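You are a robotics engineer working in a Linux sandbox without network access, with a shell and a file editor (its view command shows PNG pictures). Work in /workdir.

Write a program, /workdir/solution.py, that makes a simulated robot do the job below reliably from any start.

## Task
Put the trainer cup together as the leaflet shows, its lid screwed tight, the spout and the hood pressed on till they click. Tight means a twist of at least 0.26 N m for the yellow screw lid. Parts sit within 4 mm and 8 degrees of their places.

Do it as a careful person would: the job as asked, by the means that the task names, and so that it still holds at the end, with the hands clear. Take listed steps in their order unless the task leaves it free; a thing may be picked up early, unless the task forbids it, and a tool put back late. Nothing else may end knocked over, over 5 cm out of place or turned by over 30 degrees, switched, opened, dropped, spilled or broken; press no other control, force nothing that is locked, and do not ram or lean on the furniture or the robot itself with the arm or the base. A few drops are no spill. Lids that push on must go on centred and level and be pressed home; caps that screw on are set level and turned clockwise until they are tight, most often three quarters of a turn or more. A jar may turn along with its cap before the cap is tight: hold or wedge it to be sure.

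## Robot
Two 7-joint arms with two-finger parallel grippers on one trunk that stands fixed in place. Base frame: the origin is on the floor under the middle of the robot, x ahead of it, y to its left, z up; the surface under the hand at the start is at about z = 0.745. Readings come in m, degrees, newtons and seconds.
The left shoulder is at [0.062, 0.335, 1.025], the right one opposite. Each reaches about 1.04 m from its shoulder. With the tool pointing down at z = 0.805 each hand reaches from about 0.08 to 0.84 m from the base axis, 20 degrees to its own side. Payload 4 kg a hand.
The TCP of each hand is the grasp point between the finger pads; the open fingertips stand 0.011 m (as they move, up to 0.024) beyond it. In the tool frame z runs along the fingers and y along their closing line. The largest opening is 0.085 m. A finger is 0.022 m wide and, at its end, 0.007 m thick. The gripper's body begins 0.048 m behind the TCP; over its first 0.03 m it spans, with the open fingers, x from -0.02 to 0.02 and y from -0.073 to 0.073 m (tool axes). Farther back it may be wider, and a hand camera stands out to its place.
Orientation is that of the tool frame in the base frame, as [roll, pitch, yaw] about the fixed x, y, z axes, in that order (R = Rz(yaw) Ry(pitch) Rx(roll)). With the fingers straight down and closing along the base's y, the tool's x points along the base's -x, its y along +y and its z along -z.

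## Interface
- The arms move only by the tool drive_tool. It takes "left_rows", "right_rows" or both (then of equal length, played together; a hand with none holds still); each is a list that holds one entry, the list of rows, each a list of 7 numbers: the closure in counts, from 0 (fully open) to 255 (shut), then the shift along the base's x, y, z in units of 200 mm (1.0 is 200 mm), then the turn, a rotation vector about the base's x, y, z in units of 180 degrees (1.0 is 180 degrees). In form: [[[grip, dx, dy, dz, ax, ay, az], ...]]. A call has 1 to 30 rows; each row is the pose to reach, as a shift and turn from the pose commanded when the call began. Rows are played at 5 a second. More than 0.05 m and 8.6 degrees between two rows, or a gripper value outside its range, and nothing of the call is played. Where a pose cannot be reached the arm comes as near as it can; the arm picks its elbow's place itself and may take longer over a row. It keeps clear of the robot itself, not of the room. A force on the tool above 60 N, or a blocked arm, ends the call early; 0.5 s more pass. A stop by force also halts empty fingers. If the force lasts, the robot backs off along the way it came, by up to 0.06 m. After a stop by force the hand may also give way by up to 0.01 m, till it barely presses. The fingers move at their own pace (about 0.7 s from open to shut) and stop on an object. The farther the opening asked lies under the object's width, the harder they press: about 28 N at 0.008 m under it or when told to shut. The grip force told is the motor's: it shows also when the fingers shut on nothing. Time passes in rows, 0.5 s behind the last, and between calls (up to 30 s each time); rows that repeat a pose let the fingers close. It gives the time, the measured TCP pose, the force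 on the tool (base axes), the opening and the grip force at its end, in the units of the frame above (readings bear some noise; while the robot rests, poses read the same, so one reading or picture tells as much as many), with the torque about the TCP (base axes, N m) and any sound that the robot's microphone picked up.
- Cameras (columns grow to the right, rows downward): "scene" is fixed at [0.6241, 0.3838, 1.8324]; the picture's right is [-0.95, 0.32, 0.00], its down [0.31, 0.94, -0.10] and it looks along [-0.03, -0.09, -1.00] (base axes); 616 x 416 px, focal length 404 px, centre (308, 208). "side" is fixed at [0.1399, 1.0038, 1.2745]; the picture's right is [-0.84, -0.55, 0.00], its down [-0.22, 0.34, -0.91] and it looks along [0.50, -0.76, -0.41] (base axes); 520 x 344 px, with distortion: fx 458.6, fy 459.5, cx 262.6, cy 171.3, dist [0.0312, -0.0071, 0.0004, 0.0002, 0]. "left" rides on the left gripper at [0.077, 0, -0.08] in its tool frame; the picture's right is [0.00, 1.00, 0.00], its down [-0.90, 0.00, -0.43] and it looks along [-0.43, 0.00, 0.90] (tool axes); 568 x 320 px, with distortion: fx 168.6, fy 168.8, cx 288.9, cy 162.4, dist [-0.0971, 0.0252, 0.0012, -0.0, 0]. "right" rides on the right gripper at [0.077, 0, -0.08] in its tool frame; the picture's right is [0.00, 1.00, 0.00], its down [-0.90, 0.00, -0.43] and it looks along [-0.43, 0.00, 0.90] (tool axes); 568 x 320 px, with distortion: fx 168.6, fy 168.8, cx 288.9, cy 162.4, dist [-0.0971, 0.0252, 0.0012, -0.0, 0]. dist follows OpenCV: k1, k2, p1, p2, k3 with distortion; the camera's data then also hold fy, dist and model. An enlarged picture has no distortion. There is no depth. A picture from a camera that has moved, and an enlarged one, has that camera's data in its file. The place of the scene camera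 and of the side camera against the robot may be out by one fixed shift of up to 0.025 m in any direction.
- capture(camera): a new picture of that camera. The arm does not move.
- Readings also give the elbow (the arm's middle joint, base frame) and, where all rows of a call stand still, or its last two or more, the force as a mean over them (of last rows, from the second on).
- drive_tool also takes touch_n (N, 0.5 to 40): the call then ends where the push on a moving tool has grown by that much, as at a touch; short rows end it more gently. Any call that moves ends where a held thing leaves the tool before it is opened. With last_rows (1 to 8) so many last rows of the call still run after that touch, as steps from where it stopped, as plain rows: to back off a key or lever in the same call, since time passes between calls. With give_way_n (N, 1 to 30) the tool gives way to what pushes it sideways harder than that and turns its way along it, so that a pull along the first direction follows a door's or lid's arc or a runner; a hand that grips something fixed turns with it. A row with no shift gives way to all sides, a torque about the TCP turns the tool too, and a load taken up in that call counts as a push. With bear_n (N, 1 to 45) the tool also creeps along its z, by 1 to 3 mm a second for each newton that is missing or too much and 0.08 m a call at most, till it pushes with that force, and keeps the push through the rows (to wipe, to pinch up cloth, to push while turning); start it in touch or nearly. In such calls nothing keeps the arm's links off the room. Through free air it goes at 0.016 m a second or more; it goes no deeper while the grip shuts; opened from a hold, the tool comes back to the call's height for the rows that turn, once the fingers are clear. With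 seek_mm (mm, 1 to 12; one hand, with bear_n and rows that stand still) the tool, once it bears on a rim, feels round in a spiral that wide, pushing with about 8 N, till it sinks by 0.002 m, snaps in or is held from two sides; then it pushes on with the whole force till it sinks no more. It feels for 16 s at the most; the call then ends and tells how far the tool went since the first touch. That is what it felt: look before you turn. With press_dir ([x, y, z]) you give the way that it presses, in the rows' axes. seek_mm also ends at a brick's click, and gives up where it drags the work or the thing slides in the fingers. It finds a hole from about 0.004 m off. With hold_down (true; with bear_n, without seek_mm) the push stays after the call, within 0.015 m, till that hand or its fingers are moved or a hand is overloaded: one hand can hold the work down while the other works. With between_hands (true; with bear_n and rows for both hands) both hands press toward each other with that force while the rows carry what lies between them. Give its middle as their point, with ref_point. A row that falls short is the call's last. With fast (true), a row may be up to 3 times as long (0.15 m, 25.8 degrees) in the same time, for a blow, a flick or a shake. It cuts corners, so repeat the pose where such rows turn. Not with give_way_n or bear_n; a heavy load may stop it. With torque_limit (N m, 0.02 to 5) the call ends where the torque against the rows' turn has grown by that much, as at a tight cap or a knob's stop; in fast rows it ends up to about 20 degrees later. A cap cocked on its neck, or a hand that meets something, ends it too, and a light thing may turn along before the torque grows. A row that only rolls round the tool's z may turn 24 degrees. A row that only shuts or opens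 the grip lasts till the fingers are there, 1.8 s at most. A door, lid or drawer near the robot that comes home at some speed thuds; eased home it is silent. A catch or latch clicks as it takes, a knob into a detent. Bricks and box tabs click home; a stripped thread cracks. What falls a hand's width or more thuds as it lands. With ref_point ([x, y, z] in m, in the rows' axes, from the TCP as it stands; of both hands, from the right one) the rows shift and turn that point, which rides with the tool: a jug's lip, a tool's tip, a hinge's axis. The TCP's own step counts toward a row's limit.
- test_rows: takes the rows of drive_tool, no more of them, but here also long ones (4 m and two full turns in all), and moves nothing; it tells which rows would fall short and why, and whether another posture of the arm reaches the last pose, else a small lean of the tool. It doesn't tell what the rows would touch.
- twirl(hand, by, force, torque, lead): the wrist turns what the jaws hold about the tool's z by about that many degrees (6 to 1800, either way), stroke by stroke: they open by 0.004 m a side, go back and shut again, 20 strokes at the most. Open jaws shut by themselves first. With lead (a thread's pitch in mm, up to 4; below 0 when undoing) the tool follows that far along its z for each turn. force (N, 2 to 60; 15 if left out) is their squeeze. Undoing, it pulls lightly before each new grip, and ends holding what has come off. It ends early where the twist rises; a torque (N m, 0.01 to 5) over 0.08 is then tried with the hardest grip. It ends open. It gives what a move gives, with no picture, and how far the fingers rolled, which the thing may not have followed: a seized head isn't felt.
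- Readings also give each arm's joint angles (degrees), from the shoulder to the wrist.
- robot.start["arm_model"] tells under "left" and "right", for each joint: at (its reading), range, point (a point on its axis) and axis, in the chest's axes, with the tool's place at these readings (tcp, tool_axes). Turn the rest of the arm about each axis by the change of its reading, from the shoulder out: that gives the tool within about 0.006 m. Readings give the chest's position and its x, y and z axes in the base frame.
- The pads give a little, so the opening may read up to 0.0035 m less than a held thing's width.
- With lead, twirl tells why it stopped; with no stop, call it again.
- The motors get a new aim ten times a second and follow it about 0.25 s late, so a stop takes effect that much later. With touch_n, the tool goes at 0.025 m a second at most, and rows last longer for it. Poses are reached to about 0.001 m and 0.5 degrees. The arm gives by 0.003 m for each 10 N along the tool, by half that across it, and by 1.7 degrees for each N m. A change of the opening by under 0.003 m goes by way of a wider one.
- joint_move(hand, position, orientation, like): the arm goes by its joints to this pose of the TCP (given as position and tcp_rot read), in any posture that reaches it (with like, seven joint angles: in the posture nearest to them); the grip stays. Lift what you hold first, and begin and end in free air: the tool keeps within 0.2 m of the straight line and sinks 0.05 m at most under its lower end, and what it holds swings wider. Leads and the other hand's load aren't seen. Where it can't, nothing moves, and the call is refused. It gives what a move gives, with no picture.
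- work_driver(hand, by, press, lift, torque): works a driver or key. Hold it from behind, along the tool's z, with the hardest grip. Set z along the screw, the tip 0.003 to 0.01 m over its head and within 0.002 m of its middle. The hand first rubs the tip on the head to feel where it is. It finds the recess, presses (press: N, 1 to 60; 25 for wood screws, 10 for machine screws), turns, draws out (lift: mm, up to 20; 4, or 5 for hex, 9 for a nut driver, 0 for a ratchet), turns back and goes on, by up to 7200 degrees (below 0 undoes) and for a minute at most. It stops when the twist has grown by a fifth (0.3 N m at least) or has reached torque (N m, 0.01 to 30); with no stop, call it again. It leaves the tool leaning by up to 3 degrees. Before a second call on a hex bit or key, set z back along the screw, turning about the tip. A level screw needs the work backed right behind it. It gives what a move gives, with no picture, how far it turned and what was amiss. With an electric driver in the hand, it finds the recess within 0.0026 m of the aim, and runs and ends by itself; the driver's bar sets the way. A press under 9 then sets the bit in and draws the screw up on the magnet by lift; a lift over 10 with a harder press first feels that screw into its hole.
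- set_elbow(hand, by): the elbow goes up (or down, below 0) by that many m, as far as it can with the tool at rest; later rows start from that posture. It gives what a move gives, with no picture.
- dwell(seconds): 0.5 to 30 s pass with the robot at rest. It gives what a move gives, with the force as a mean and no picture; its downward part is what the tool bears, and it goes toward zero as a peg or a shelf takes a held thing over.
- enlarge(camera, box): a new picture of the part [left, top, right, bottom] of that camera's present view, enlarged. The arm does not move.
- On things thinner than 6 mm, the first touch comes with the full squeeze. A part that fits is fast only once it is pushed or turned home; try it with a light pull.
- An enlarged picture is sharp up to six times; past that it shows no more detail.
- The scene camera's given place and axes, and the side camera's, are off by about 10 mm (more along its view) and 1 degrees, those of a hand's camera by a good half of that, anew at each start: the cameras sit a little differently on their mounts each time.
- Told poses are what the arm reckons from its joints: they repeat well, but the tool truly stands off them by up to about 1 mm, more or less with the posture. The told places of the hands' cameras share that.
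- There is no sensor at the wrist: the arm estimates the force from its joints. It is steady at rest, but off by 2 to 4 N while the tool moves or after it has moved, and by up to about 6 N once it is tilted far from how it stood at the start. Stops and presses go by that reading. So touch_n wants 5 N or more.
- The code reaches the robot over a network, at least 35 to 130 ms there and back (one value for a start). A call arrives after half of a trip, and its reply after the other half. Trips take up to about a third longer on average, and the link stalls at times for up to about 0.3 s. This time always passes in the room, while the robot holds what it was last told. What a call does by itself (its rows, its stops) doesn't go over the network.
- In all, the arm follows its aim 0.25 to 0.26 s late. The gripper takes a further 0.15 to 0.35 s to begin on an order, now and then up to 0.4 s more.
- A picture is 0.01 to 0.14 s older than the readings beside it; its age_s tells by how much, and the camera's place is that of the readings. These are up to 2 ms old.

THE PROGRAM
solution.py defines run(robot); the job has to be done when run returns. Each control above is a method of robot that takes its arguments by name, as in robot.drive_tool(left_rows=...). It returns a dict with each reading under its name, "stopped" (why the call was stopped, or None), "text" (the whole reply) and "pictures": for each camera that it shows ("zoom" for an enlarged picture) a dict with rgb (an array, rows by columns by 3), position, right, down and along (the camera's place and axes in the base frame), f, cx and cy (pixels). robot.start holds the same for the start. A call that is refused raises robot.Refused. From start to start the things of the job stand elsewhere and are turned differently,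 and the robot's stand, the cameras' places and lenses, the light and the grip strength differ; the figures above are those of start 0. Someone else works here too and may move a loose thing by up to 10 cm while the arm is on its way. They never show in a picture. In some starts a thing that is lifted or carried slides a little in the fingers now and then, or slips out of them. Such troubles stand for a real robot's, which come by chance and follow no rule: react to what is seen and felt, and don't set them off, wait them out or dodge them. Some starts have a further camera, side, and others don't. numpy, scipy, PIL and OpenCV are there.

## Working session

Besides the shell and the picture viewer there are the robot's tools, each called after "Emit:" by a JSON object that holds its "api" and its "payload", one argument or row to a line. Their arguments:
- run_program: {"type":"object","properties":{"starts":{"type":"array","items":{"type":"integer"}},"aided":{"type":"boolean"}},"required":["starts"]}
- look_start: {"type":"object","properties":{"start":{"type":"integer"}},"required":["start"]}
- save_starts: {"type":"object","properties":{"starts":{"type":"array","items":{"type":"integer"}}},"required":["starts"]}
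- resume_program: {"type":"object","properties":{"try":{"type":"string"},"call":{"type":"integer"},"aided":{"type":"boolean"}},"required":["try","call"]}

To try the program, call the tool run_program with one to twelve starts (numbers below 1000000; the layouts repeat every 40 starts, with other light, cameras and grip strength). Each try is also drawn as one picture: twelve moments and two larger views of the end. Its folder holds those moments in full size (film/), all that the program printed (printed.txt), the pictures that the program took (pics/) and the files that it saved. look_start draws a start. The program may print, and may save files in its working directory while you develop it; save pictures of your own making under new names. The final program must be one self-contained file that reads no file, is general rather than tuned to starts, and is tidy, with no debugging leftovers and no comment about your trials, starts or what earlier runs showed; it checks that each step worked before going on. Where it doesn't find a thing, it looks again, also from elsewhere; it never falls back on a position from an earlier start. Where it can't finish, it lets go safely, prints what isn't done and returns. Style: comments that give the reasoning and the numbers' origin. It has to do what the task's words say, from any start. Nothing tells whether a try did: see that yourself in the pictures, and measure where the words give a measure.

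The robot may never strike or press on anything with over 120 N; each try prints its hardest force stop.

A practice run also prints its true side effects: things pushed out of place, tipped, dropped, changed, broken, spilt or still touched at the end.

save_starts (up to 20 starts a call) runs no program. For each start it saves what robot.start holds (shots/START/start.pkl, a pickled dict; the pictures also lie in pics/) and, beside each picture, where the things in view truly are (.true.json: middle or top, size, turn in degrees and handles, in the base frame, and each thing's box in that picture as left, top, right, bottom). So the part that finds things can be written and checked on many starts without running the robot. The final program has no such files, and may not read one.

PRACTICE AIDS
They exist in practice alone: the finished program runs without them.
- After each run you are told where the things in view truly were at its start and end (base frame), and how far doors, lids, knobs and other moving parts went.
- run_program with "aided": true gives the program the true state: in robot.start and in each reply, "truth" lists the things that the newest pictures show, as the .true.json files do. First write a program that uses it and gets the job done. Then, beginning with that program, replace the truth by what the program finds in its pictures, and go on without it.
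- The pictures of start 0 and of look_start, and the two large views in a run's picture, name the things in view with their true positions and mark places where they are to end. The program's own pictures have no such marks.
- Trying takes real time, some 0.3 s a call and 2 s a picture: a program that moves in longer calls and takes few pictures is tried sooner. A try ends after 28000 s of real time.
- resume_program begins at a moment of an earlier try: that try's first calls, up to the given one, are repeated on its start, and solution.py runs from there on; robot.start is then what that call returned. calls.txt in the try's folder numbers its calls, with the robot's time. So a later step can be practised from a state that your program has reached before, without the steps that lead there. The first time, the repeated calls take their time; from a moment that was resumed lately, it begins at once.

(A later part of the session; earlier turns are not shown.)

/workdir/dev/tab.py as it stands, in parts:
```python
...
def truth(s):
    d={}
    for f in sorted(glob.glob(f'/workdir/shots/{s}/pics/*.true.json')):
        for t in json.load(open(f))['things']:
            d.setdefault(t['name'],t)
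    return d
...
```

View /workdir/runs/004_start1/pics/001_zoom.png

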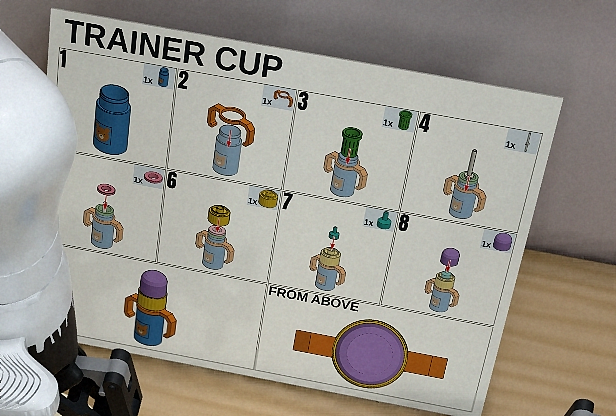

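View /workdir/runs/004_start1/pics/002_zoom.png

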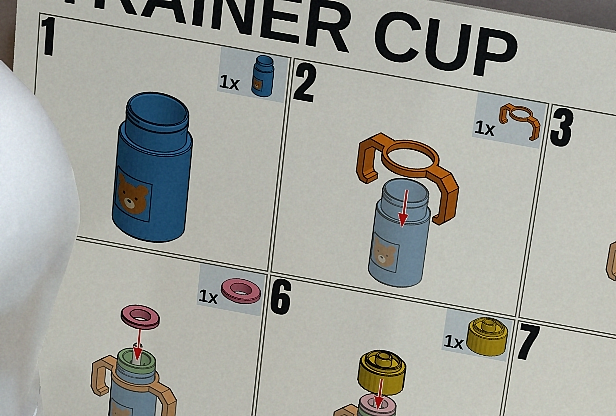

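View /workdir/runs/004_start1/pics/003_zoom.png

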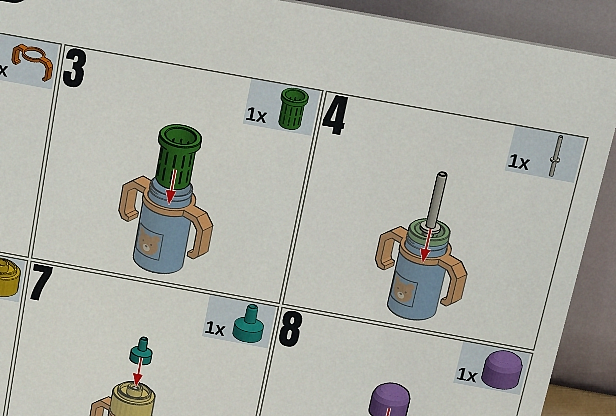

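View /workdir/runs/004_start1/pics/004_zoom.png

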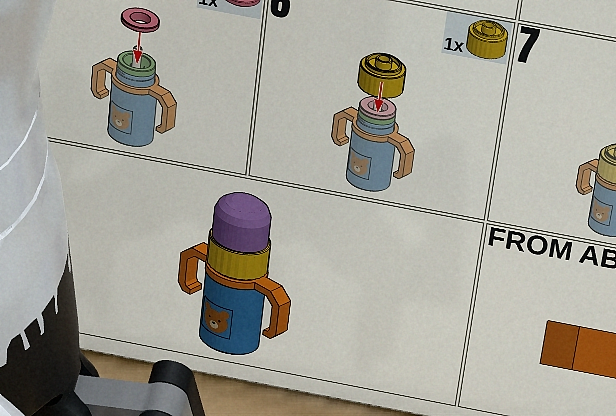

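View /workdir/runs/004_start1/pics/005_zoom.png

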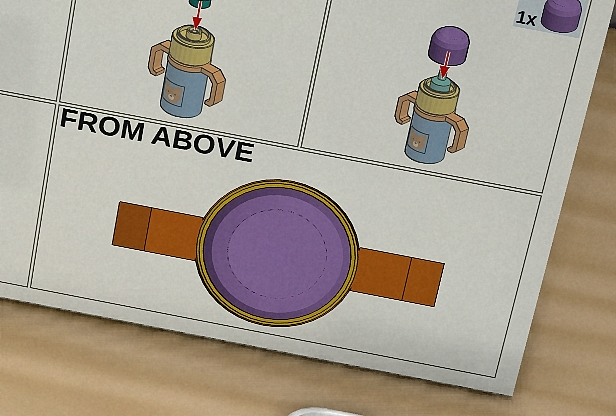

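View /workdir/runs/004_start1/film.png

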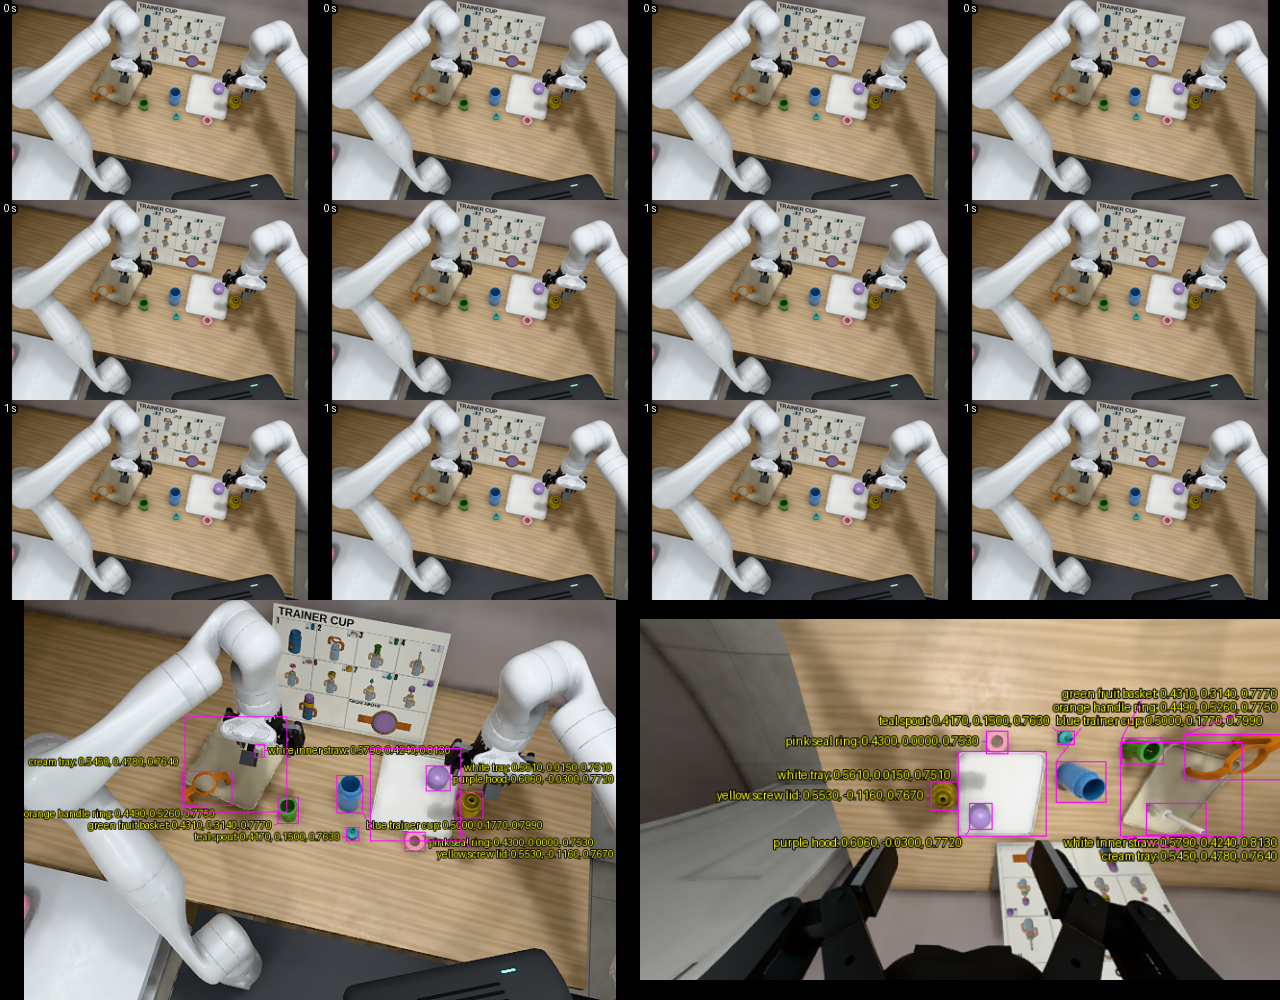

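View /workdir/runs/004_start1/pics/006_zoom.png

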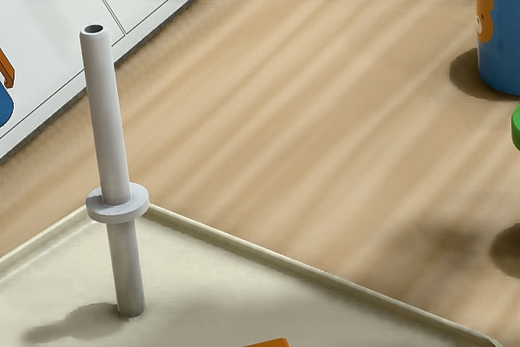

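View /workdir/runs/004_start1/pics/007_zoom.png

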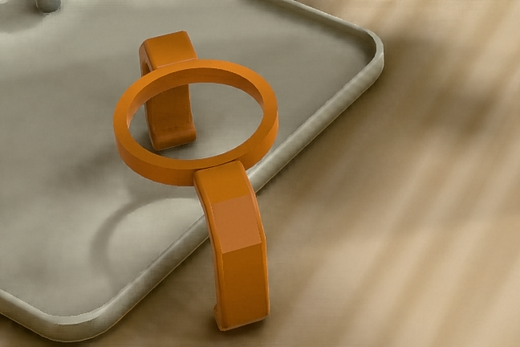

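View /workdir/runs/004_start1/pics/008_zoom.png

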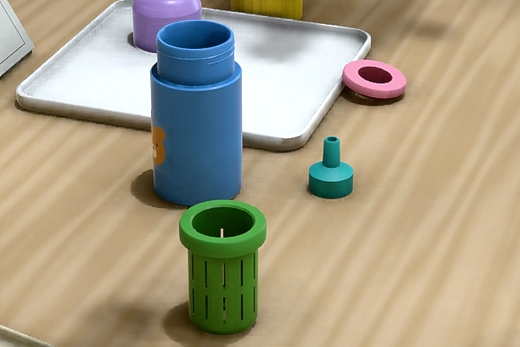

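View /workdir/runs/004_start1/pics/009_zoom.png

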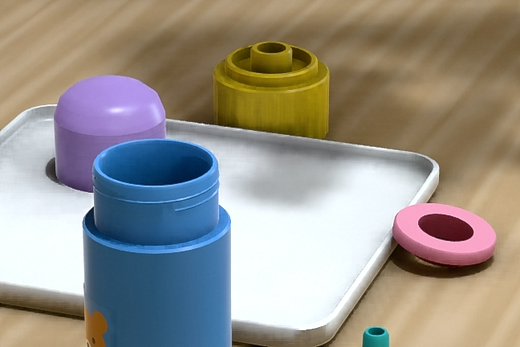

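```bash
cd /workdir; cat > dev/rect.py <<'E'
import pickle,cv2,numpy as np,sys
def proj(c,P):
    d=P-np.array(c['position']); x=d@np.array(c['right']); y=d@np.array(c['down']); z=d@np.array(c['along'])
    return c['f']*x/z+c['cx'],c['f']*y/z+c['cy']
tiles=[]
S=[int(a) for a in sys.argv[1:]]
for s in S:
    st=pickle.load(open(f'shots/{s}/start.pkl','rb')); c=st['pictures']['scene']
    k=300
    X,Y=np.meshgrid(1.05-np.arange(int(.95*k))/k,0.9-np.arange(int(1.4*k))/k,indexing='ij')
    u,v=proj(c,np.dstack([X,Y,X*0+.745]))
    im=cv2.remap(c['rgb'],u.astype('f4'),v.astype('f4'),cv2.INTER_LINEAR)
    for x in np.arange(.2,1.01,.1):
        r=int((1.05-x)*k); cv2.line(im,(0,r),(8,r),(255,0,0)); cv2.putText(im,'%.1f'%x,(10,r+3),0,.3,(255,0,0))
    for x in (.3,.4): 
        r=int((1.05-x)*k); im[r,::4]=(255,0,0)
    for y in np.arange(-.4,.81,.2):
        r=int((.9-y)*k); cv2.putText(im,'%.1f'%y,(r-8,280),0,.3,(255,0,0)); im[::6,r]=(255,0,0)
    cv2.putText(im,str(s),(380,20),0,.6,(0,255,0),2)
    tiles.append(im)
rows=[np.hstack(tiles[i:i+4]) for i in range(0,len(tiles),4)]
cv2.imwrite('dev/rect.png',np.vstack(rows)[...,::-1])
E
python3 dev/rect.py 0 1 2 3 4 5 6 8 9 12 20 21 24 27 31 35
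```

```text
(no output)
```

View /workdir/dev/rect.png

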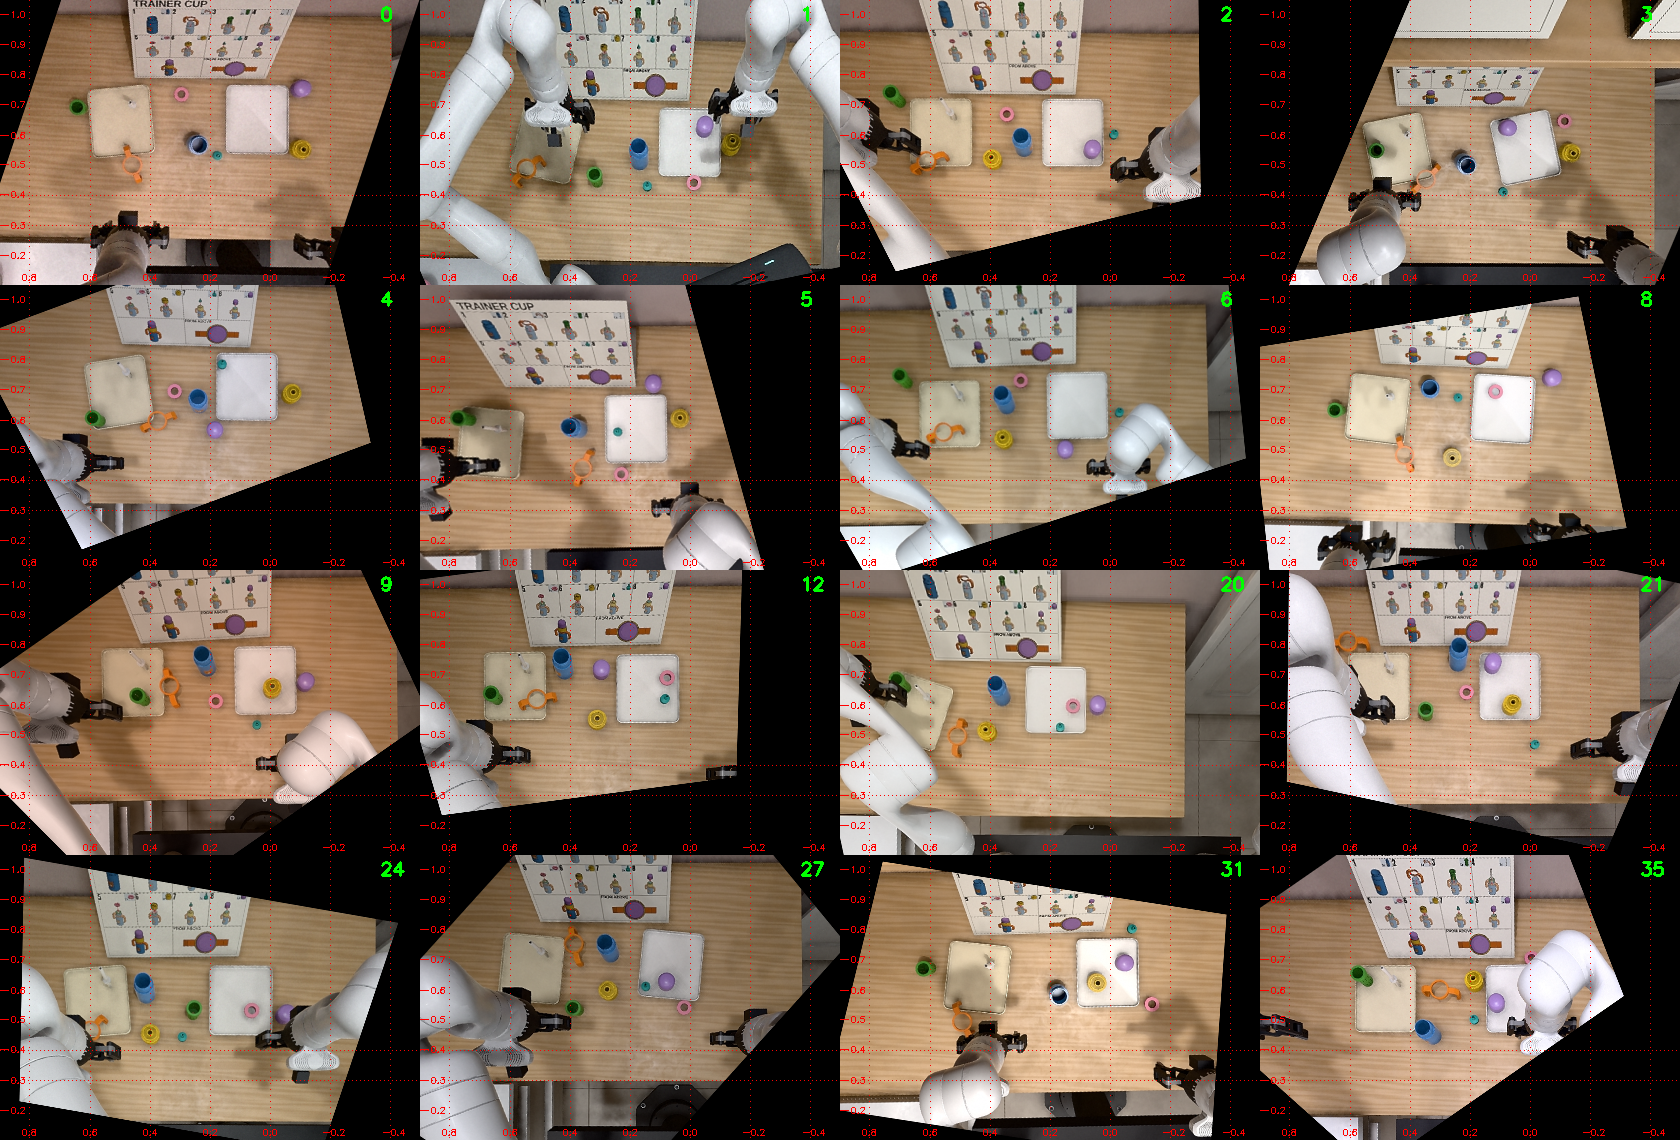

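```bash
cd /workdir; python3 - <<'E'
import pickle,numpy as np
from scipy.spatial.transform import Rotation as Ro
np.set_printoptions(precision=4,suppress=True,linewidth=200)
for s in range(0,40,3):
    st=pickle.load(open(f'shots/{s}/start.pkl','rb'))
    for h in('left','right'):
        c=st['pictures'][h]; R=Ro.from_euler('xyz',st[h+'_tcp_rot'],degrees=True).as_matrix()
        am=st['arm_model'][h]
        print(s,h,R.T@(c['position']-st[h+'_position']),R.T@c['along'],R.T@c['right'],c['f'],c['cx'],c['cy'],c['dist'][:2],c['rgb'].shape, (np.array(am['tcp'])+st['chest position']-st[h+'_position']), st[h+'_joint angles'])
E
cat > dev/lib0.py <<'E'
import numpy as np, pickle, time
from scipy.spatial.transform import Rotation as Ro
np.set_printoptions(precision=4,suppress=True,linewidth=200)
def toolR(az,tilt=0,roll=0):
    """tool z leans by tilt toward azimuth az; tool x (camera side) points along az/up when roll=0"""
    R0=np.diag([1.,-1,-1])
    return (Ro.from_euler('z',az,degrees=True)*Ro.from_euler('y',-tilt,degrees=True)).as_matrix()@R0@Ro.from_euler('z',roll,degrees=True).as_matrix()
class Bot:
    def __init__(s,robot):
        s.r=robot; s.last=dict(robot.start); s.grip={'left':0,'right':0}; s.truth={}; s.upd(robot.start); s.log=[]
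    def upd(s,r):
        s.last.update({k:v for k,v in r.items() if k!='pictures'})
        for t in r.get('truth',[]) or []: s.truth[t['name']]=t
        return r
    def pose(s,h):
        return np.array(s.last[h+'_position']),Ro.from_euler('xyz',s.last[h+'_tcp_rot'],degrees=True).as_matrix()
    def move(s,h,p=None,R=None,grip=None,step=.04,turn=8,rv=None,hold=0,**kw):
        p0,R0=s.pose(h)
        d=np.zeros(3) if p is None else np.array(p)-p0
        if rv is None: rv=np.zeros(3) if R is None else Ro.from_matrix(R@R0.T).as_rotvec(degrees=True)
        rv=np.array(rv,float)
        if grip is not None: s.grip[h]=grip
        n=int(max(1,np.ceil(np.linalg.norm(d)/step),np.ceil(np.linalg.norm(rv)/turn)))
        k=int(np.ceil(n/(30-hold))); m=int(np.ceil(n/k))
        for j in range(k):
            rows=[[s.grip[h],*map(float,d/k*(i+1)/m/.2),*map(float,rv/k*(i+1)/m/180)] for i in range(m)]
            if j==k-1: rows+=[rows[-1]]*hold
            r=s.upd(s.r.drive_tool(**{h+'_rows':[rows]},**kw))
            if r['stopped']: print('STOP',r['stopped']); break
        return r
    def show(s,h,tag=''):
        L=s.last; print(tag,h,'t',L['clock'],'p',L[h+'_position'],'r',L[h+'_tcp_rot'],'F',L[h+'_ft_force'],'T',L[h+'_torque'],'o',L[h+'_opening'],L[h+'_gripper_force'],'q',L[h+'_joint angles'])
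    def zoom(s,cam,P,rad,tag=''):
        c=s.r.capture(camera=cam)['pictures'][cam]
        d=np.array(P)-c['position']; z=d@c['along']; x=d@c['right']/z; y=d@c['down']/z
        k=c.get('dist',[0,0]); r2=x*x+y*y; g=1+k[0]*r2+k[1]*r2*r2
        u=c['f']*x*g+c['cx']; v=c['f']*y*g+c['cy']; H,W=c['rgb'].shape[:2]
        hh=max(rad/z*c['f'],H/12); w=hh*W/H
        box=[int(max(0,u-w)),int(max(0,v-hh)),int(min(W,u+w)),int(min(H,v+hh))]
        r=s.r.enlarge(camera=cam,box=box); z=r['pictures']['zoom']
        s.log.append(dict(tag=tag,cam=cam,box=box,zoom=z,full=c,last=dict(s.last),truth=dict(s.truth)))
        return z
    def save(s): pickle.dump(s.log,open('log.pkl','wb'))
E
cat > solution.py <<'E'
import sys,os,time; sys.path.insert(0,'/workdir/dev')
from lib0 import *
def run(robot):
    print(os.getcwd())
    b=Bot(robot)
    t=time.time()
    r=b.move('right',[.3,-.35,1.05]); print(time.time()-t, list(r.keys()), list(r['pictures'])); print(r['text'])
    q7=b.last['left_joint angles'][6]
    b.move('left',rv=[0,0,q7]); b.show('left')
    b.move('left',[.66,.3,1.1],toolR(0,25)); b.show('left')
    b.move('left',[.66,.3,1.1],toolR(0,25)); b.show('left')
    t=time.time()
    r=robot.capture(camera='left'); print(time.time()-t,r['text'])
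    print(robot.test_rows(left_rows=[[[0,1,-2,-1,0,0,0]]]))
    b.zoom('left',[.66,.5,.745],.15); b.zoom('left',[.66,.1,.745],.15)
    b.save()
E
```

```text
0 left [ 0.0775  0.0001 -0.0809] [-0.4303  0.0006  0.9028] [-0.0005  1.     -0.0008] 168.6 288.9 162.4 [-0.0971  0.0252] (320, 568, 3) [-0.0001 -0.0002 -0.0001] [19.1, 9.6, 43.0, 83.2, -6.5, 89.7, -156.4]
0 right [ 0.0762  0.0004 -0.0796] [-0.4312 -0.0013  0.9023] [-0.0012  1.      0.0007] 168.6 288.9 162.4 [-0.0971  0.0252] (320, 568, 3) [ 0.     -0.0001  0.    ] [49.3, 21.8, 3.3, 79.3, -1.3, 78.8, 134.0]
3 left [ 0.0764 -0.0002 -0.0807] [-0.4297 -0.0007  0.903 ] [0.0014 1.     0.0014] 168.6 288.9 162.4 [-0.0971  0.0252] (320, 568, 3) [-0.0002 -0.0002  0.    ] [12.5, 17.7, 37.5, 82.2, -10.6, 83.6, -155.1]
3 right [ 0.0772 -0.0005 -0.0797] [-0.4313 -0.0003  0.9023] [0.0012 1.     0.001 ] 168.6 288.9 162.4 [-0.0971  0.0252] (320, 568, 3) [-0.0001  0.0001  0.0002] [37.8, 17.5, -7.3, 84.7, 2.2, 78.1, 134.8]
6 left [ 0.077   0.0005 -0.0807] [-0.4305  0.0018  0.9026] [-0.0004  1.     -0.0021] 168.6 288.9 162.4 [-0.0971  0.0252] (320, 568, 3) [-0.0001 -0.0001 -0.    ] [-10.5, 17.2, 29.6, 83.3, -8.5, 81.7, -139.8]
6 right [ 0.0759 -0.0001 -0.0798] [-0.4306  0.0007  0.9026] [-0.0015  1.     -0.0016] 168.6 288.9 162.4 [-0.0971  0.0252] (320, 568, 3) [-0.0001  0.     -0.    ] [51.3, 23.2, 3.8, 71.1, -1.5, 85.6, 132.5]
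9 left [ 0.0773 -0.0007 -0.0809] [-0.4312  0.0001  0.9022] [-0.0001  1.     -0.0001] 168.6 288.9 162.4 [-0.0971  0.0252] (320, 568, 3) [ 0.     -0.0002 -0.0002] [32.2, 23.6, 62.6, 84.6, -20.8, 84.3, -149.6]
9 right [ 0.0779  0.0009 -0.0796] [-0.4312  0.0001  0.9023] [-0.      1.     -0.0002] 168.6 288.9 162.4 [-0.0971  0.0252] (320, 568, 3) [-0.0002  0.0002 -0.0002] [42.0, 19.2, -3.4, 84.6, 1.1, 76.3, 134.6]
12 left [ 0.0774  0.0002 -0.0806] [-0.4304  0.0001  0.9027] [-0.      1.     -0.0001] 168.6 288.9 162.4 [-0.0971  0.0252] (320, 568, 3) [ 0.0003  0.     -0.0001] [-3.7, 13.2, 35.3, 84.8, -7.7, 84.3, -140.9]
12 right [ 0.0765  0.0009 -0.0794] [-0.4305 -0.0001  0.9026] [-0.0004  1.     -0.    ] 168.6 288.9 162.4 [-0.0971  0.0252] (320, 568, 3) [ 0.0001 -0.0003 -0.0002] [48.7, 24.0, -0.4, 77.2, 0.2, 78.8, 131.1]
15 left [ 0.0764  0.0004 -0.0809] [-0.4314 -0.0003  0.9022] [-0.0015  1.     -0.0005] 168.6 288.9 162.4 [-0.0971  0.0252] (320, 568, 3) [ 0.0003 -0.0001  0.0001] [26.1, 6.2, 46.8, 92.8, -4.5, 83.0, -159.0]
15 right [ 0.0766 -0.0014 -0.0794] [-0.4318 -0.0007  0.902 ] [-0.0007  1.      0.0005] 168.6 288.9 162.4 [-0.0971  0.0252] (320, 568, 3) [ 0.0001 -0.0001  0.    ] [48.1, 22.7, -0.6, 67.2, 0.3, 90.0, 131.4]
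18 left [ 0.0779  0.0003 -0.0809] [-0.4316  0.      0.902 ] [-0.0014  1.     -0.0007] 168.6 288.9 162.4 [-0.0971  0.0252] (320, 568, 3) [-0.0002 -0.0001  0.    ] [30.4, 24.3, 63.2, 82.7, -21.6, 86.1, -148.1]
18 right [ 0.0761  0.0008 -0.0798] [-0.4312 -0.0002  0.9022] [-0.0021  1.     -0.0007] 168.6 288.9 162.4 [-0.0971  0.0252] (320, 568, 3) [-0.0002 -0.0001  0.0001] [45.9, 20.5, -1.1, 68.3, 0.4, 91.2, 133.0]
21 left [ 0.0776 -0.0004 -0.0806] [-0.4296  0.0003  0.9031] [-0.0017  1.     -0.0011] 168.6 288.9 162.4 [-0.0971  0.0252] (320, 568, 3) [ 0.     -0.0002  0.    ] [1.8, 11.5, 24.7, 79.7, -4.8, 89.8, -157.6]
21 right [ 0.0772  0.0008 -0.0797] [-0.429   0.0007  0.9033] [-0.0012  1.     -0.0014] 168.6 288.9 162.4 [-0.0971  0.0252] (320, 568, 3) [ 0.     -0.0002  0.0001] [34.3, 15.0, -9.8, 80.5, 2.4, 84.6, 136.0]
24 left [ 0.0768  0.0004 -0.0805] [-0.4291  0.0013  0.9032] [ 0.0009  1.     -0.001 ] 168.6 288.9 162.4 [-0.0971  0.0252] (320, 568, 3) [-0.      0.0001 -0.0002] [-19.6, 2.1, 14.0, 101.6, -0.5, 76.4, -146.2]
24 right [ 0.076  -0.0004 -0.0798] [-0.4289  0.0009  0.9033] [ 0.0009  1.     -0.0006] 168.6 288.9 162.4 [-0.0971  0.0252] (320, 568, 3) [0.0001 0.0003 0.    ] [51.3, 29.1, -1.9, 75.7, 1.0, 75.3, 126.8]
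27 left [ 0.0767 -0.0005 -0.0807] [-0.4292 -0.0003  0.9033] [0.0011 1.     0.0009] 168.6 288.9 162.4 [-0.0971  0.0252] (320, 568, 3) [ 0.0001  0.     -0.0001] [41.2, 21.7, 65.2, 79.9, -19.6, 90.5, -157.9]
27 right [ 0.0779  0.0002 -0.0796] [-0.4297  0.0004  0.9029] [0.0017 1.     0.0004] 168.6 288.9 162.4 [-0.0971  0.0252] (320, 568, 3) [-0.0002  0.0001 -0.    ] [19.2, 23.5, -20.6, 77.7, 8.1, 80.2, 140.5]
30 left [ 0.0767 -0.0006 -0.0808] [-0.4303  0.0005  0.9026] [ 0.0009  1.     -0.0001] 168.6 288.9 162.4 [-0.0971  0.0252] (320, 568, 3) [ 0.     -0.0001  0.0001] [1.2, 12.4, 28.7, 81.1, -5.9, 88.0, -152.9]
30 right [ 0.0783 -0.0004 -0.0794] [-0.4303  0.0015  0.9028] [ 0.0013  1.     -0.001 ] 168.6 288.9 162.4 [-0.0971  0.0252] (320, 568, 3) [ 0.     -0.0002 -0.    ] [46.4, 22.6, -1.5, 80.4, 0.6, 77.0, 132.1]
33 left [ 0.0777  0.0001 -0.081 ] [-0.4296 -0.0014  0.903 ] [-0.0009  1.      0.0011] 168.6 288.9 162.4 [-0.0971  0.0252] (320, 568, 3) [0.     0.0001 0.0001] [4.7, 7.5, 29.7, 88.6, -3.7, 84.9, -155.0]
33 right [ 0.0762  0.0008 -0.0796] [-0.4289 -0.0018  0.9033] [0.0002 1.     0.0021] 168.6 288.9 162.4 [-0.0971  0.0252] (320, 568, 3) [0.     0.0001 0.0001] [49.8, 21.9, 3.5, 75.4, -1.2, 82.8, 133.6]
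36 left [ 0.0768  0.0006 -0.0807] [-0.4302 -0.0011  0.9028] [-0.0001  1.      0.0011] 168.6 288.9 162.4 [-0.0971  0.0252] (320, 568, 3) [0.0002 0.     0.0001] [4.7, 15.8, 33.1, 75.2, -8.6, 91.4, -152.7]
36 right [ 0.0764 -0.0005 -0.0797] [-0.4305 -0.0016  0.9026] [-0.0003  1.      0.0016] 168.6 288.9 162.4 [-0.0971  0.0252] (320, 568, 3) [-0.0001 -0.0001  0.0001] [46.1, 36.2, 1.4, 50.7, -0.9, 93.0, 135.0]
39 left [ 0.0763 -0.0009 -0.0811] [-0.4297 -0.0001  0.903 ] [-0.0004  1.     -0.    ] 168.6 288.9 162.4 [-0.0971  0.0252] (320, 568, 3) [ 0.0003 -0.0001  0.0003] [-63.1, -5.8, -31.6, 97.6, -3.1, 87.4, -148.4]
39 right [ 0.078  -0.0003 -0.0796] [-0.4297  0.0001  0.903 ] [0.0006 1.     0.0002] 168.6 288.9 162.4 [-0.0971  0.0252] (320, 568, 3) [0.0001 0.0001 0.0002] [52.2, 25.0, 4.1, 76.9, -1.8, 78.2, 131.9]
```

Emit:
{"api": "run_program", "payload": {
  "starts": [0],
  "aided": true
}}

```text
start 0: the program ran to its end; ended at 12 s after 10 calls; force stops 0; side effects: none; picture: runs/005_start0/film.png
truly, at the start (base frame, m): blue trainer cup middle [0.581, 0.261, 0.799], turned -79.0 degrees; orange handle ring middle [0.518, 0.459, 0.775], turned -159.0 degrees; green fruit basket middle [0.692, 0.628, 0.777], turned 35.0 degrees; white inner straw middle [0.701, 0.46, 0.813], turned 96.0 degrees; pink seal ring middle [0.739, 0.307, 0.751], turned -123.0 degrees; yellow screw lid middle [0.568, -0.068, 0.767], turned -116.0 degrees; teal spout middle [0.545, 0.191, 0.763], turned -129.0 degrees; purple hood middle [0.76, -0.07, 0.768], turned -130.0 degrees; white tray middle [0.661, 0.065, 0.751], turned -90.0 degrees; cream tray middle [0.652, 0.5, 0.764], turned -84.0 degrees
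truly, at the end (base frame, m): blue trainer cup middle [0.581, 0.261, 0.799], turned -79.0 degrees; orange handle ring middle [0.518, 0.459, 0.775], turned -159.0 degrees; green fruit basket middle [0.692, 0.628, 0.777], turned 35.0 degrees; white inner straw middle [0.701, 0.46, 0.813], turned 96.0 degrees; pink seal ring middle [0.739, 0.307, 0.751], turned -123.0 degrees; yellow screw lid middle [0.568, -0.068, 0.767], turned -116.0 degrees; teal spout middle [0.545, 0.191, 0.763], turned -129.0 degrees; purple hood middle [0.76, -0.07, 0.768], turned -130.0 degrees; trainer cup leaflet middle [0.889, 0.248, 0.878], turned -90.0 degrees; cream tray middle [0.652, 0.5, 0.764], turned -84.0 degrees; white tray middle [0.661, 0.065, 0.751], turned -90.0 degrees
87, 0.3002, 1.1009] r [179.7, -25.1, 0.2] F [1.2, 1.5, 0.5] T [-0.21, 0.23, -0.11] o 0.0853 0.1 q [13.8, 21.8, 16.1, 74.9, -7.0, 59.0, 2.0]
 left t 11.4 p [0.6612, 0.2995, 1.0997] r [179.7, -25.0, 0.2] F [1.3, 2.0, 1.0] T [-0.46, 0.33, -0.12] o 0.0853 0.0 q [13.7, 22.2, 16.0, 74.6, -7.1, 59.0, 2.0]
1.0381855964660645 taken
{'stopped': None, 'text': 'left hand would fall short: row 1 (row 1: joint 4 at its end (1 is at the shoulder); short by 0.112 m and 0.0 degrees; no clear posture reaches the last pose from here; it does with the tool turned by [-19.0, -21.0, -9.0] degrees about the base axes)', 'left hand would fall short': 'row 1 (row 1: joint 4 at its end (1 is at the shoulder); short by 0.112 m and 0.0 degrees; no clear posture reaches the last pose from here; it does with the tool turned by [-19.0, -21.0, -9.0] degrees about the base axes)', 'truth': [{'name': 'blue trainer cup', 'centre': [0.581, 0.261, 0.799], 'size': [0.058, 0.058, 0.108], 'yaw': -79.0, 'tilt': 0, 'foot_top_z': [0.745, 0.853]}, {'name':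 'orange handle ring', 'centre': [0.518, 0.459, 0.775], 'size': [0.12, 0.06, 0.056], 'yaw': -159.0, 'tilt': 2, 'foot_top_z': [0.745, 0.806]}, {'name': 'green fruit basket', 'centre': [0.692, 0.628, 0.777], 'size': [0.048, 0.048, 0.063], 'yaw': 35.0, 'tilt': 0, 'foot_top_z': [0.745, 0.808]}, {'name': 'white inner straw', 'centre': [0.701, 0.46, 0.813], 'size': [0.024, 0.024, 0.129], 'yaw': 96.0, 'tilt': 0, 'foot_top_z': [0.749, 0.878]}, {'name': 'pink seal ring', 'centre': [0.739, 0.307, 0.751], 'size': [0.048, 0.048, 0.012], 'yaw': -123.0, 'tilt': 0, 'foot_top_z': [0.745, 0.757]}, {'name': 'yellow screw lid', 'centre': [0.568, -0.068, 0.767], 'size': [0.059, 0.059, 0.044], 'yaw': -116.0, 'tilt': 0, 'foot_top_z': [0.745, 0.789]}, {'name': 'teal spout', 'centre': [0.545, 0.191, 0.763], 'size': [0.029, 0.028, 0.036], 'yaw': -129.0, 'tilt': 0, 'foot_top_z': [0.745, 0.781]}, {'name': 'purple hood', 'centre': [0.76, -0.07, 0.768], 'size': [0.054, 0.054, 0.046], 'yaw': -130.0, 'tilt': 0, 'foot_top_z': [0.745, 0.791]}, {'name': 'trainer cup leaflet', 'centre': [0.889, 0.248, 0.878], 'size': [0.42, 0.193, 0.265], 'yaw': -90.0, 'tilt': 0, 'foot_top_z': [0.745, 1.01]}, {'name': 'cream tray', 'centre': [0.652, 0.5, 0.764], 'size': [0.2, 0.22, 0.039], 'yaw': -84.0, 'tilt': 0, 'foot_top_z': [0.745, 0.784]}, {'name': 'white tray', 'centre': [0.661, 0.065, 0.751], 'size': [0.2, 0.22, 0.012], 'yaw': -90.0, 'tilt': 0, 'foot_top_z': [0.745, 0.757]}], 'pictures': {}}
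```

```bash
cd /workdir; cut -c1-900 runs/005_start0/printed.txt | head -30; ls runs/005_start0 runs/005_start0/pics; cat runs/005_start0/calls.txt; ls
```

```text
/workdir/runs/005_start0
2.207258701324463 ['stopped', 'text', 'clock', 'left_position', 'left_tcp_rot', 'left_ft_force', 'left_torque', 'left_opening', 'left_gripper_force', 'left_joint angles', 'left_elbow', 'right_position', 'right_tcp_rot', 'right_ft_force', 'right_torque', 'right_opening', 'right_gripper_force', 'right_joint angles', 'right_elbow', "right joints allow a turn about the tool's z of", 'chest position', 'chest axes', 'truth', 'pictures'] []
clock: 2.7
left_position: [0.4238, 0.4321, 1.1273]
left_tcp_rot: [180.0, 0.1, 179.9]
left_ft_force: [0.9, 0.2, 0.9]
left_torque: [0.06, 0.06, 0.07]
left_opening: 0.0853
left_gripper_force: 0.0
left_joint angles: [19.1, 9.6, 43.0, 83.2, -6.5, 89.7, -156.4]
left_elbow: [0.132, 0.3119, 1.439]
right_position: [0.3, -0.3504, 1.0499]
right_tcp_rot: [179.9, 0.1, 180.0]
right_ft_force: [0.4, 1.3, -1.4]
right_torque: [-0.13, 0.01, 0.12]
right_opening: 0.0853
right_gripper_force: 0.0
right_joint angles: [34.9, -11.7, 32.5, 114.5, 6.3, 75.4, 175.5]
right_elbow: [-0.0039, -0.3819, 1.437]
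right joints allow a turn about the tool's z of: [360.0, 0.0]
chest position: [0.0001, -0.0002, 1.0247]
chest axes: [[1.0, 0.0, 0.0], [0.0, 1.0, 0.0001], [0.0, -0.0001, 1.0]]
 left t 7.2 p [0.4241, 0.4323, 1.1273] r [-179.8, 0.1, 23.4] F [-0.8, 1.5, -0.1] T [-0.22, -0.1, 0.07] o 0.0853 0.1 q [3.4, 8.7, 23.3, 82.6, -3.3, 89.5, -3.7]
 left t 9.9 p [0.6587, 0.3002, 1.1009] r [179.7, -25.1, 0.2] F [1.2, 1.5, 0.5] T [-0.21, 0.23, -0.11] o 0.0853 0.1 q [13.8, 21.8, 16.1, 74.9, -7.0, 59.0, 2.0]
 left t 11.4 p [0.6612, 0.2995, 1.0997] r [179.7, -25.0, 0.2] F [1.3, 2.0, 1.0] T [-0.46, 0.33, -0.12] o 0.0853 0.0 q [13.7, 22.2, 16.0, 74.6, -7.1, 59.0, 2.0]
1.0381855964660645 taken
{'stopped': None, 'text': 'left hand would fall short: row 1 (row 1: joint 4 at its end (1 is at the shoulder); short by 0.112 m and 0.0 degrees; no clear posture reaches the last pose from here; it does with the tool turned by [-19.0, -21.0, -9.0] degrees about the base axes)', 'left hand would fall short': 'row 1 (row 1: joint 4 at its end (1 is at the shoulder); short by 0.112 m and 0.0 degrees; no clear posture reaches the last pose from here; it does with the tool turned by [-19.0, -21.0, -9.0] degrees about the base axes)', 'truth': [{'name': 'blue trainer cup', 'centre': [0.581, 0.261, 0.799], 'size': [0.058, 0.058, 0.108], 'yaw': -79.0, 'tilt': 0, 'foot_top_z': [0.745, 0.853]}, {'name': 'orange handle ring', 'centre': [0.518, 0.459, 0.775], 'size': [0.12, 0.06, 0.056], 'yaw': -159.0, 'tilt': 2, 'foot_top_z': [0.745, 0.806]}, {'name': 'green fruit basket', 'centre': [0.692, 0.628,
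runs/005_start0:
calls.txt
film
film.png
log.pkl
pics
printed.txt
solution.py

runs/005_start0/pics:
000_left.json
000_left.png
000_right.json
000_right.png
000_scene.json
000_scene.png
000_side.json
000_side.png
006_left.json
006_left.png
008_left.json
008_left.png
009_zoom.json
009_zoom.png
010_left.json
010_left.png
011_zoom.json
011_zoom.png
1 2.7 s drive_tool
2 7.2 s drive_tool
3 9.9 s drive_tool
4 11.4 s drive_tool
5 11.5 s capture
6 11.5 s test_rows
7 11.6 s capture
8 11.6 s enlarge
9 11.7 s capture
10 11.7 s enlarge
dev
pics
runs
shots
solution.py
start0
```

View /workdir/runs/005_start0/pics/006_left.png

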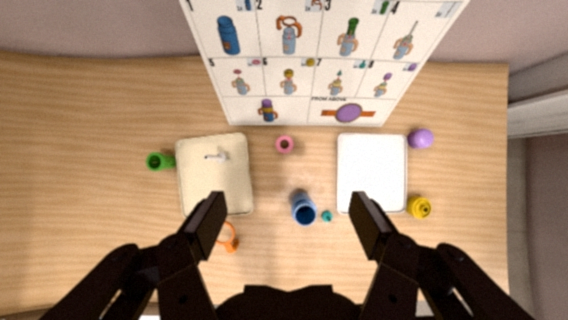

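View /workdir/runs/005_start0/pics/009_zoom.png

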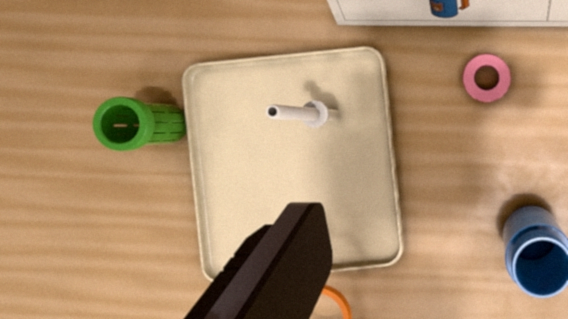

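```bash
cd /workdir; python3 - <<'E'
s=open('dev/lib0.py').read()
s=s.replace("s.truth={}; s.upd(robot.start); s.log=[]","s.truth={}; s.upd(robot.start); s.log=[]; s.cmd={h:s.pose(h) for h in('left','right')}")
s=s.replace("p0,R0=s.pose(h)\n","p0,R0=s.cmd[h]\n")
s=s.replace("""break
        return r""","""break
        if r['stopped'] or 'bear_n' in kw or 'give_way_n' in kw: s.cmd[h]=s.pose(h)
        else: s.cmd[h]=(p0+d,Ro.from_rotvec(rv,degrees=True).as_matrix()@R0)
        return r
    def sync(s,h): s.cmd[h]=s.pose(h)
    def say(s,r):
        print('   >>',r['stopped'],[l for l in r['text'].split('\\n') if not l.startswith(('clock','left_','right_','chest'))])
    def settle(s,h):
        p,R=s.cmd[h]; s.upd(s.r.dwell(seconds=.5)); q,Q=s.pose(h)
        print('   err',(q-p)*1000,Ro.from_matrix(Q@R.T).as_rotvec(degrees=True))""")
s+='''
def cnt(w): return int(round(np.clip(255*(1-w/.085),0,255)))
def ext(w): return .011+np.sqrt(.0567**2-(w/2-.005)**2)-.0425
'''
open('dev/lib0.py','w').write(s)
E
cat > solution.py <<'E'
import sys,os,time; sys.path.insert(0,'/workdir/dev')
from lib0 import *
def run(robot):
    b=Bot(robot); T=dict(b.truth)
    b.move('right',rv=[0,0,-b.last['right_joint angles'][6]])
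    b.move('right',[.40,-.05,.95],toolR(90,90)); b.show('right'); b.settle('right')
    b.move('left',rv=[0,0,b.last['left_joint angles'][6]])
    for g in (50,100,150,200,230,255,0):
        b.move('left',grip=g); print(g,b.last['left_opening'])
    S=np.array([.40,.12,1.03])
    for n,w,dz,tilt in (('blue trainer cup',.048,.014,0),('green fruit basket',.048,.014,0),('white inner straw',.01,.03,0),('pink seal ring',.048,.008,0),('teal spout',.028,.033,0),('yellow screw lid',.059,.03,0),('purple hood',.054,.03,22),('orange handle ring',.06,.012,0)):
        t=T[n]; c=np.array(t['centre']); top=t['foot_top_z'][1]
        az=np.degrees(np.arctan2(c[1]-.335,c[0]-.062))
        if n.startswith('orange'): az=t['yaw']+180
        R=toolR(az,tilt); g=np.array([c[0],c[1],top-dz])-R[:,2]*ext(w)
        hi=g+[-.02,0,.13]
        b.move('left',[hi[0]-.03,hi[1],.98],R,grip=cnt(min(.085,w+.025))); b.move('left',g+[0,0,.07]); b.settle('left')
        b.zoom('left',c,.06,n+' above')
        b.move('left',g,step=.02,hold=2); b.settle('left')
        r=b.move('left',grip=cnt(w-.008)); b.say(r); b.show('left',n)
        b.move('left',g+[0,0,.07],step=.02); b.move('left',[hi[0]-.03,hi[1],.98]); b.show('left')
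        off=R.T@(c-g)
        up=R.T@[0,0,1.]
        R1=toolR(0,tilt); b.move('left',S-R1@off,R1,hold=2)
        b.zoom('left',S,max(t['size'])*.6,n+' held')
        b.zoom('right',S,max(t['size'])*.7,n+' side')
        R2=Ro.from_euler('x',-65,degrees=True).as_matrix()@R1
        S2=S+[0,.01,0]
        b.move('left',S2-R2@off,R2,hold=2)
        b.zoom('right',S2,max(t['size'])*.7,n+' under')
        b.move('left',S-R1@off,R1)
        b.move('left',[hi[0]-.03,hi[1],.98],R); b.move('left',g+[0,0,.07]); b.move('left',g+[0,0,.0005],step=.015,hold=2)
        b.move('left',grip=cnt(min(.085,w+.025))); b.move('left',g+[0,0,.07]); b.move('left',[hi[0]-.03,hi[1],.98])
        b.save()
E
```

```text
(no output)
```

Emit:
{"api": "run_program", "payload": {
  "starts": [0],
  "aided": true
}}

```text
start 0: the program ran to its end; ended at 272 s after 211 calls; force stops 1, the hardest at 74 N; side effects: none; picture: runs/006_start0/film.png
truly, at the start (base frame, m): blue trainer cup middle [0.581, 0.261, 0.799], turned -79.0 degrees; orange handle ring middle [0.518, 0.459, 0.775], turned -159.0 degrees; green fruit basket middle [0.692, 0.628, 0.777], turned 35.0 degrees; white inner straw middle [0.701, 0.46, 0.813], turned 96.0 degrees; pink seal ring middle [0.739, 0.307, 0.751], turned -123.0 degrees; yellow screw lid middle [0.568, -0.068, 0.767], turned -116.0 degrees; teal spout middle [0.545, 0.191, 0.763], turned -129.0 degrees; purple hood middle [0.76, -0.07, 0.768], turned -130.0 degrees; white tray middle [0.661, 0.065, 0.751], turned -90.0 degrees; cream tray middle [0.652, 0.5, 0.764], turned -84.0 degrees
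truly, at the end (base frame, m): blue trainer cup middle [0.594, 0.269, 0.799], turned -77.0 degrees; orange handle ring middle [0.518, 0.459, 0.775], turned -159.0 degrees; green fruit basket middle [0.692, 0.627, 0.777], turned 35.0 degrees; white inner straw middle [0.701, 0.46, 0.813], turned 95.0 degrees; pink seal ring middle [0.738, 0.306, 0.751], turned -124.0 degrees; yellow screw lid middle [0.568, -0.068, 0.767], turned -116.0 degrees; teal spout middle [0.546, 0.191, 0.763], turned -128.0 degrees; purple hood middle [0.759, -0.069, 0.768], turned -130.0 degrees; cream tray middle [0.652, 0.5, 0.764], turned -84.0 degrees; white tray middle [0.661, 0.065, 0.751], turned -90.0 degrees
o 0.0472 19.5 q [8.0, 48.6, 17.1, 44.7, -12.8, 88.1, 6.2]
   err [-0.7    -0.5     0.1188] [-0.153  -0.1631  0.0011]
STOP stopped in row 5 (left hand): the force on the tool passed its limit at 74 N (the readings are from after the stop); the commanded pose is now the measured one
   err [ 0.4 -0.2  0.1] [-0.6718  0.1907 -0.1476]
   >> None ["left joints allow a turn about the tool's z of: [230.0, -220.0]", 'stops so far: 1, the hardest at 74 N']
teal spout left t 152.5 p [0.5545, 0.1873, 0.8205] r [-174.9, -3.9, -15.9] F [0.7, 0.3, 0.1] T [-0.14, 0.21, 0.02] o 0.0196 0.0 q [29.2, 40.3, 15.9, 94.9, -7.5, 42.4, 3.8]
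 left t 155.6 p [0.4955, 0.1917, 0.9799] r [-174.9, -3.9, -15.9] F [0.5, 2.2, 1.2] T [-0.35, 0.13, 0.16] o 0.0196 0.1 q [34.2, 21.3, 18.3, 93.8, -1.5, 62.1, -0.9]
   err [ 0.6    -0.1     0.0664] [-0.5777  0.7185 -0.2631]
   err [0.5    0.5    0.7664] [-0.5777  0.7185 -0.2631]
   >> None ["left joints allow a turn about the tool's z of: [190.0, -200.0]", 'stops so far: 1, the hardest at 74 N']
yellow screw lid left t 184.1 p [0.5684, -0.0675, 0.7793] r [179.1, 0.2, -38.8] F [0.5, 3.1, 0.7] T [-0.58, 0.13, 0.08] o 0.058 22.5 q [41.4, 60.6, 9.6, 56.7, -10.3, 63.7, 6.8]
 left t 187.6 p [0.5184, -0.0679, 0.9794] r [179.1, 0.2, -38.8] F [0.6, 0.6, -0.5] T [-0.18, 0.19, 0.12] o 0.058 21.6 q [44.3, 44.6, 9.5, 52.1, -7.6, 84.0, 2.2]
   err [-0.0741 -0.3025  0.0536] [-0.6715  0.5059 -0.4129]
   err [ 0.1259 -0.3025  0.1536] [-0.6715  0.5059 -0.4129]
   >> None ["left joints allow a turn about the tool's z of: [190.0, -200.0]", 'stops so far: 1, the hardest at 74 N']
purple hood left t 215.0 p [0.7534, -0.0664, 0.7805] r [179.1, -21.9, -30.2] F [0.8, 0.5, 0.3] T [-0.2, 0.21, 0.02] o 0.0532 21.4 q [32.2, 68.1, 9.7, 43.4, -13.3, 47.4, 7.2]
 left t 218.6 p [0.7044, -0.0656, 0.9802] r [179.1, -21.9, -30.1] F [1.1, 2.1, 0.3] T [-0.45, 0.18, -0.05] o 0.0532 22.1 q [35.6, 51.1, 12.8, 43.3, -12.3, 64.6, 4.1]
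   err [ 0.8   -0.2   -0.091] [-1.0054 -0.1708 -0.0983]
   err [0.2   0.    0.109] [-1.0054 -0.1708 -0.0983]
   >> None ["left joints allow a turn about the tool's z of: [230.0, -220.0]", 'stops so far: 1, the hardest at 74 N']
orange handle ring left t 249.8 p [0.5181, 0.459, 0.8135] r [179.0, 0.2, 20.9] F [-0.4, 1.5, 0.8] T [-0.28, 0.08, 0.05] o 0.06 22.3 q [-1.4, 39.9, 23.4, 99.2, -22.4, 45.7, 15.0]
 left t 253.0 p [0.4681, 0.4594, 0.9796] r [179.0, 0.1, 20.9] F [-1.1, 2.4, 0.4] T [-0.27, -0.1, 0.06] o 0.06 22.1 q [3.5, 21.0, 30.5, 95.7, -12.6, 66.6, 9.5]
```

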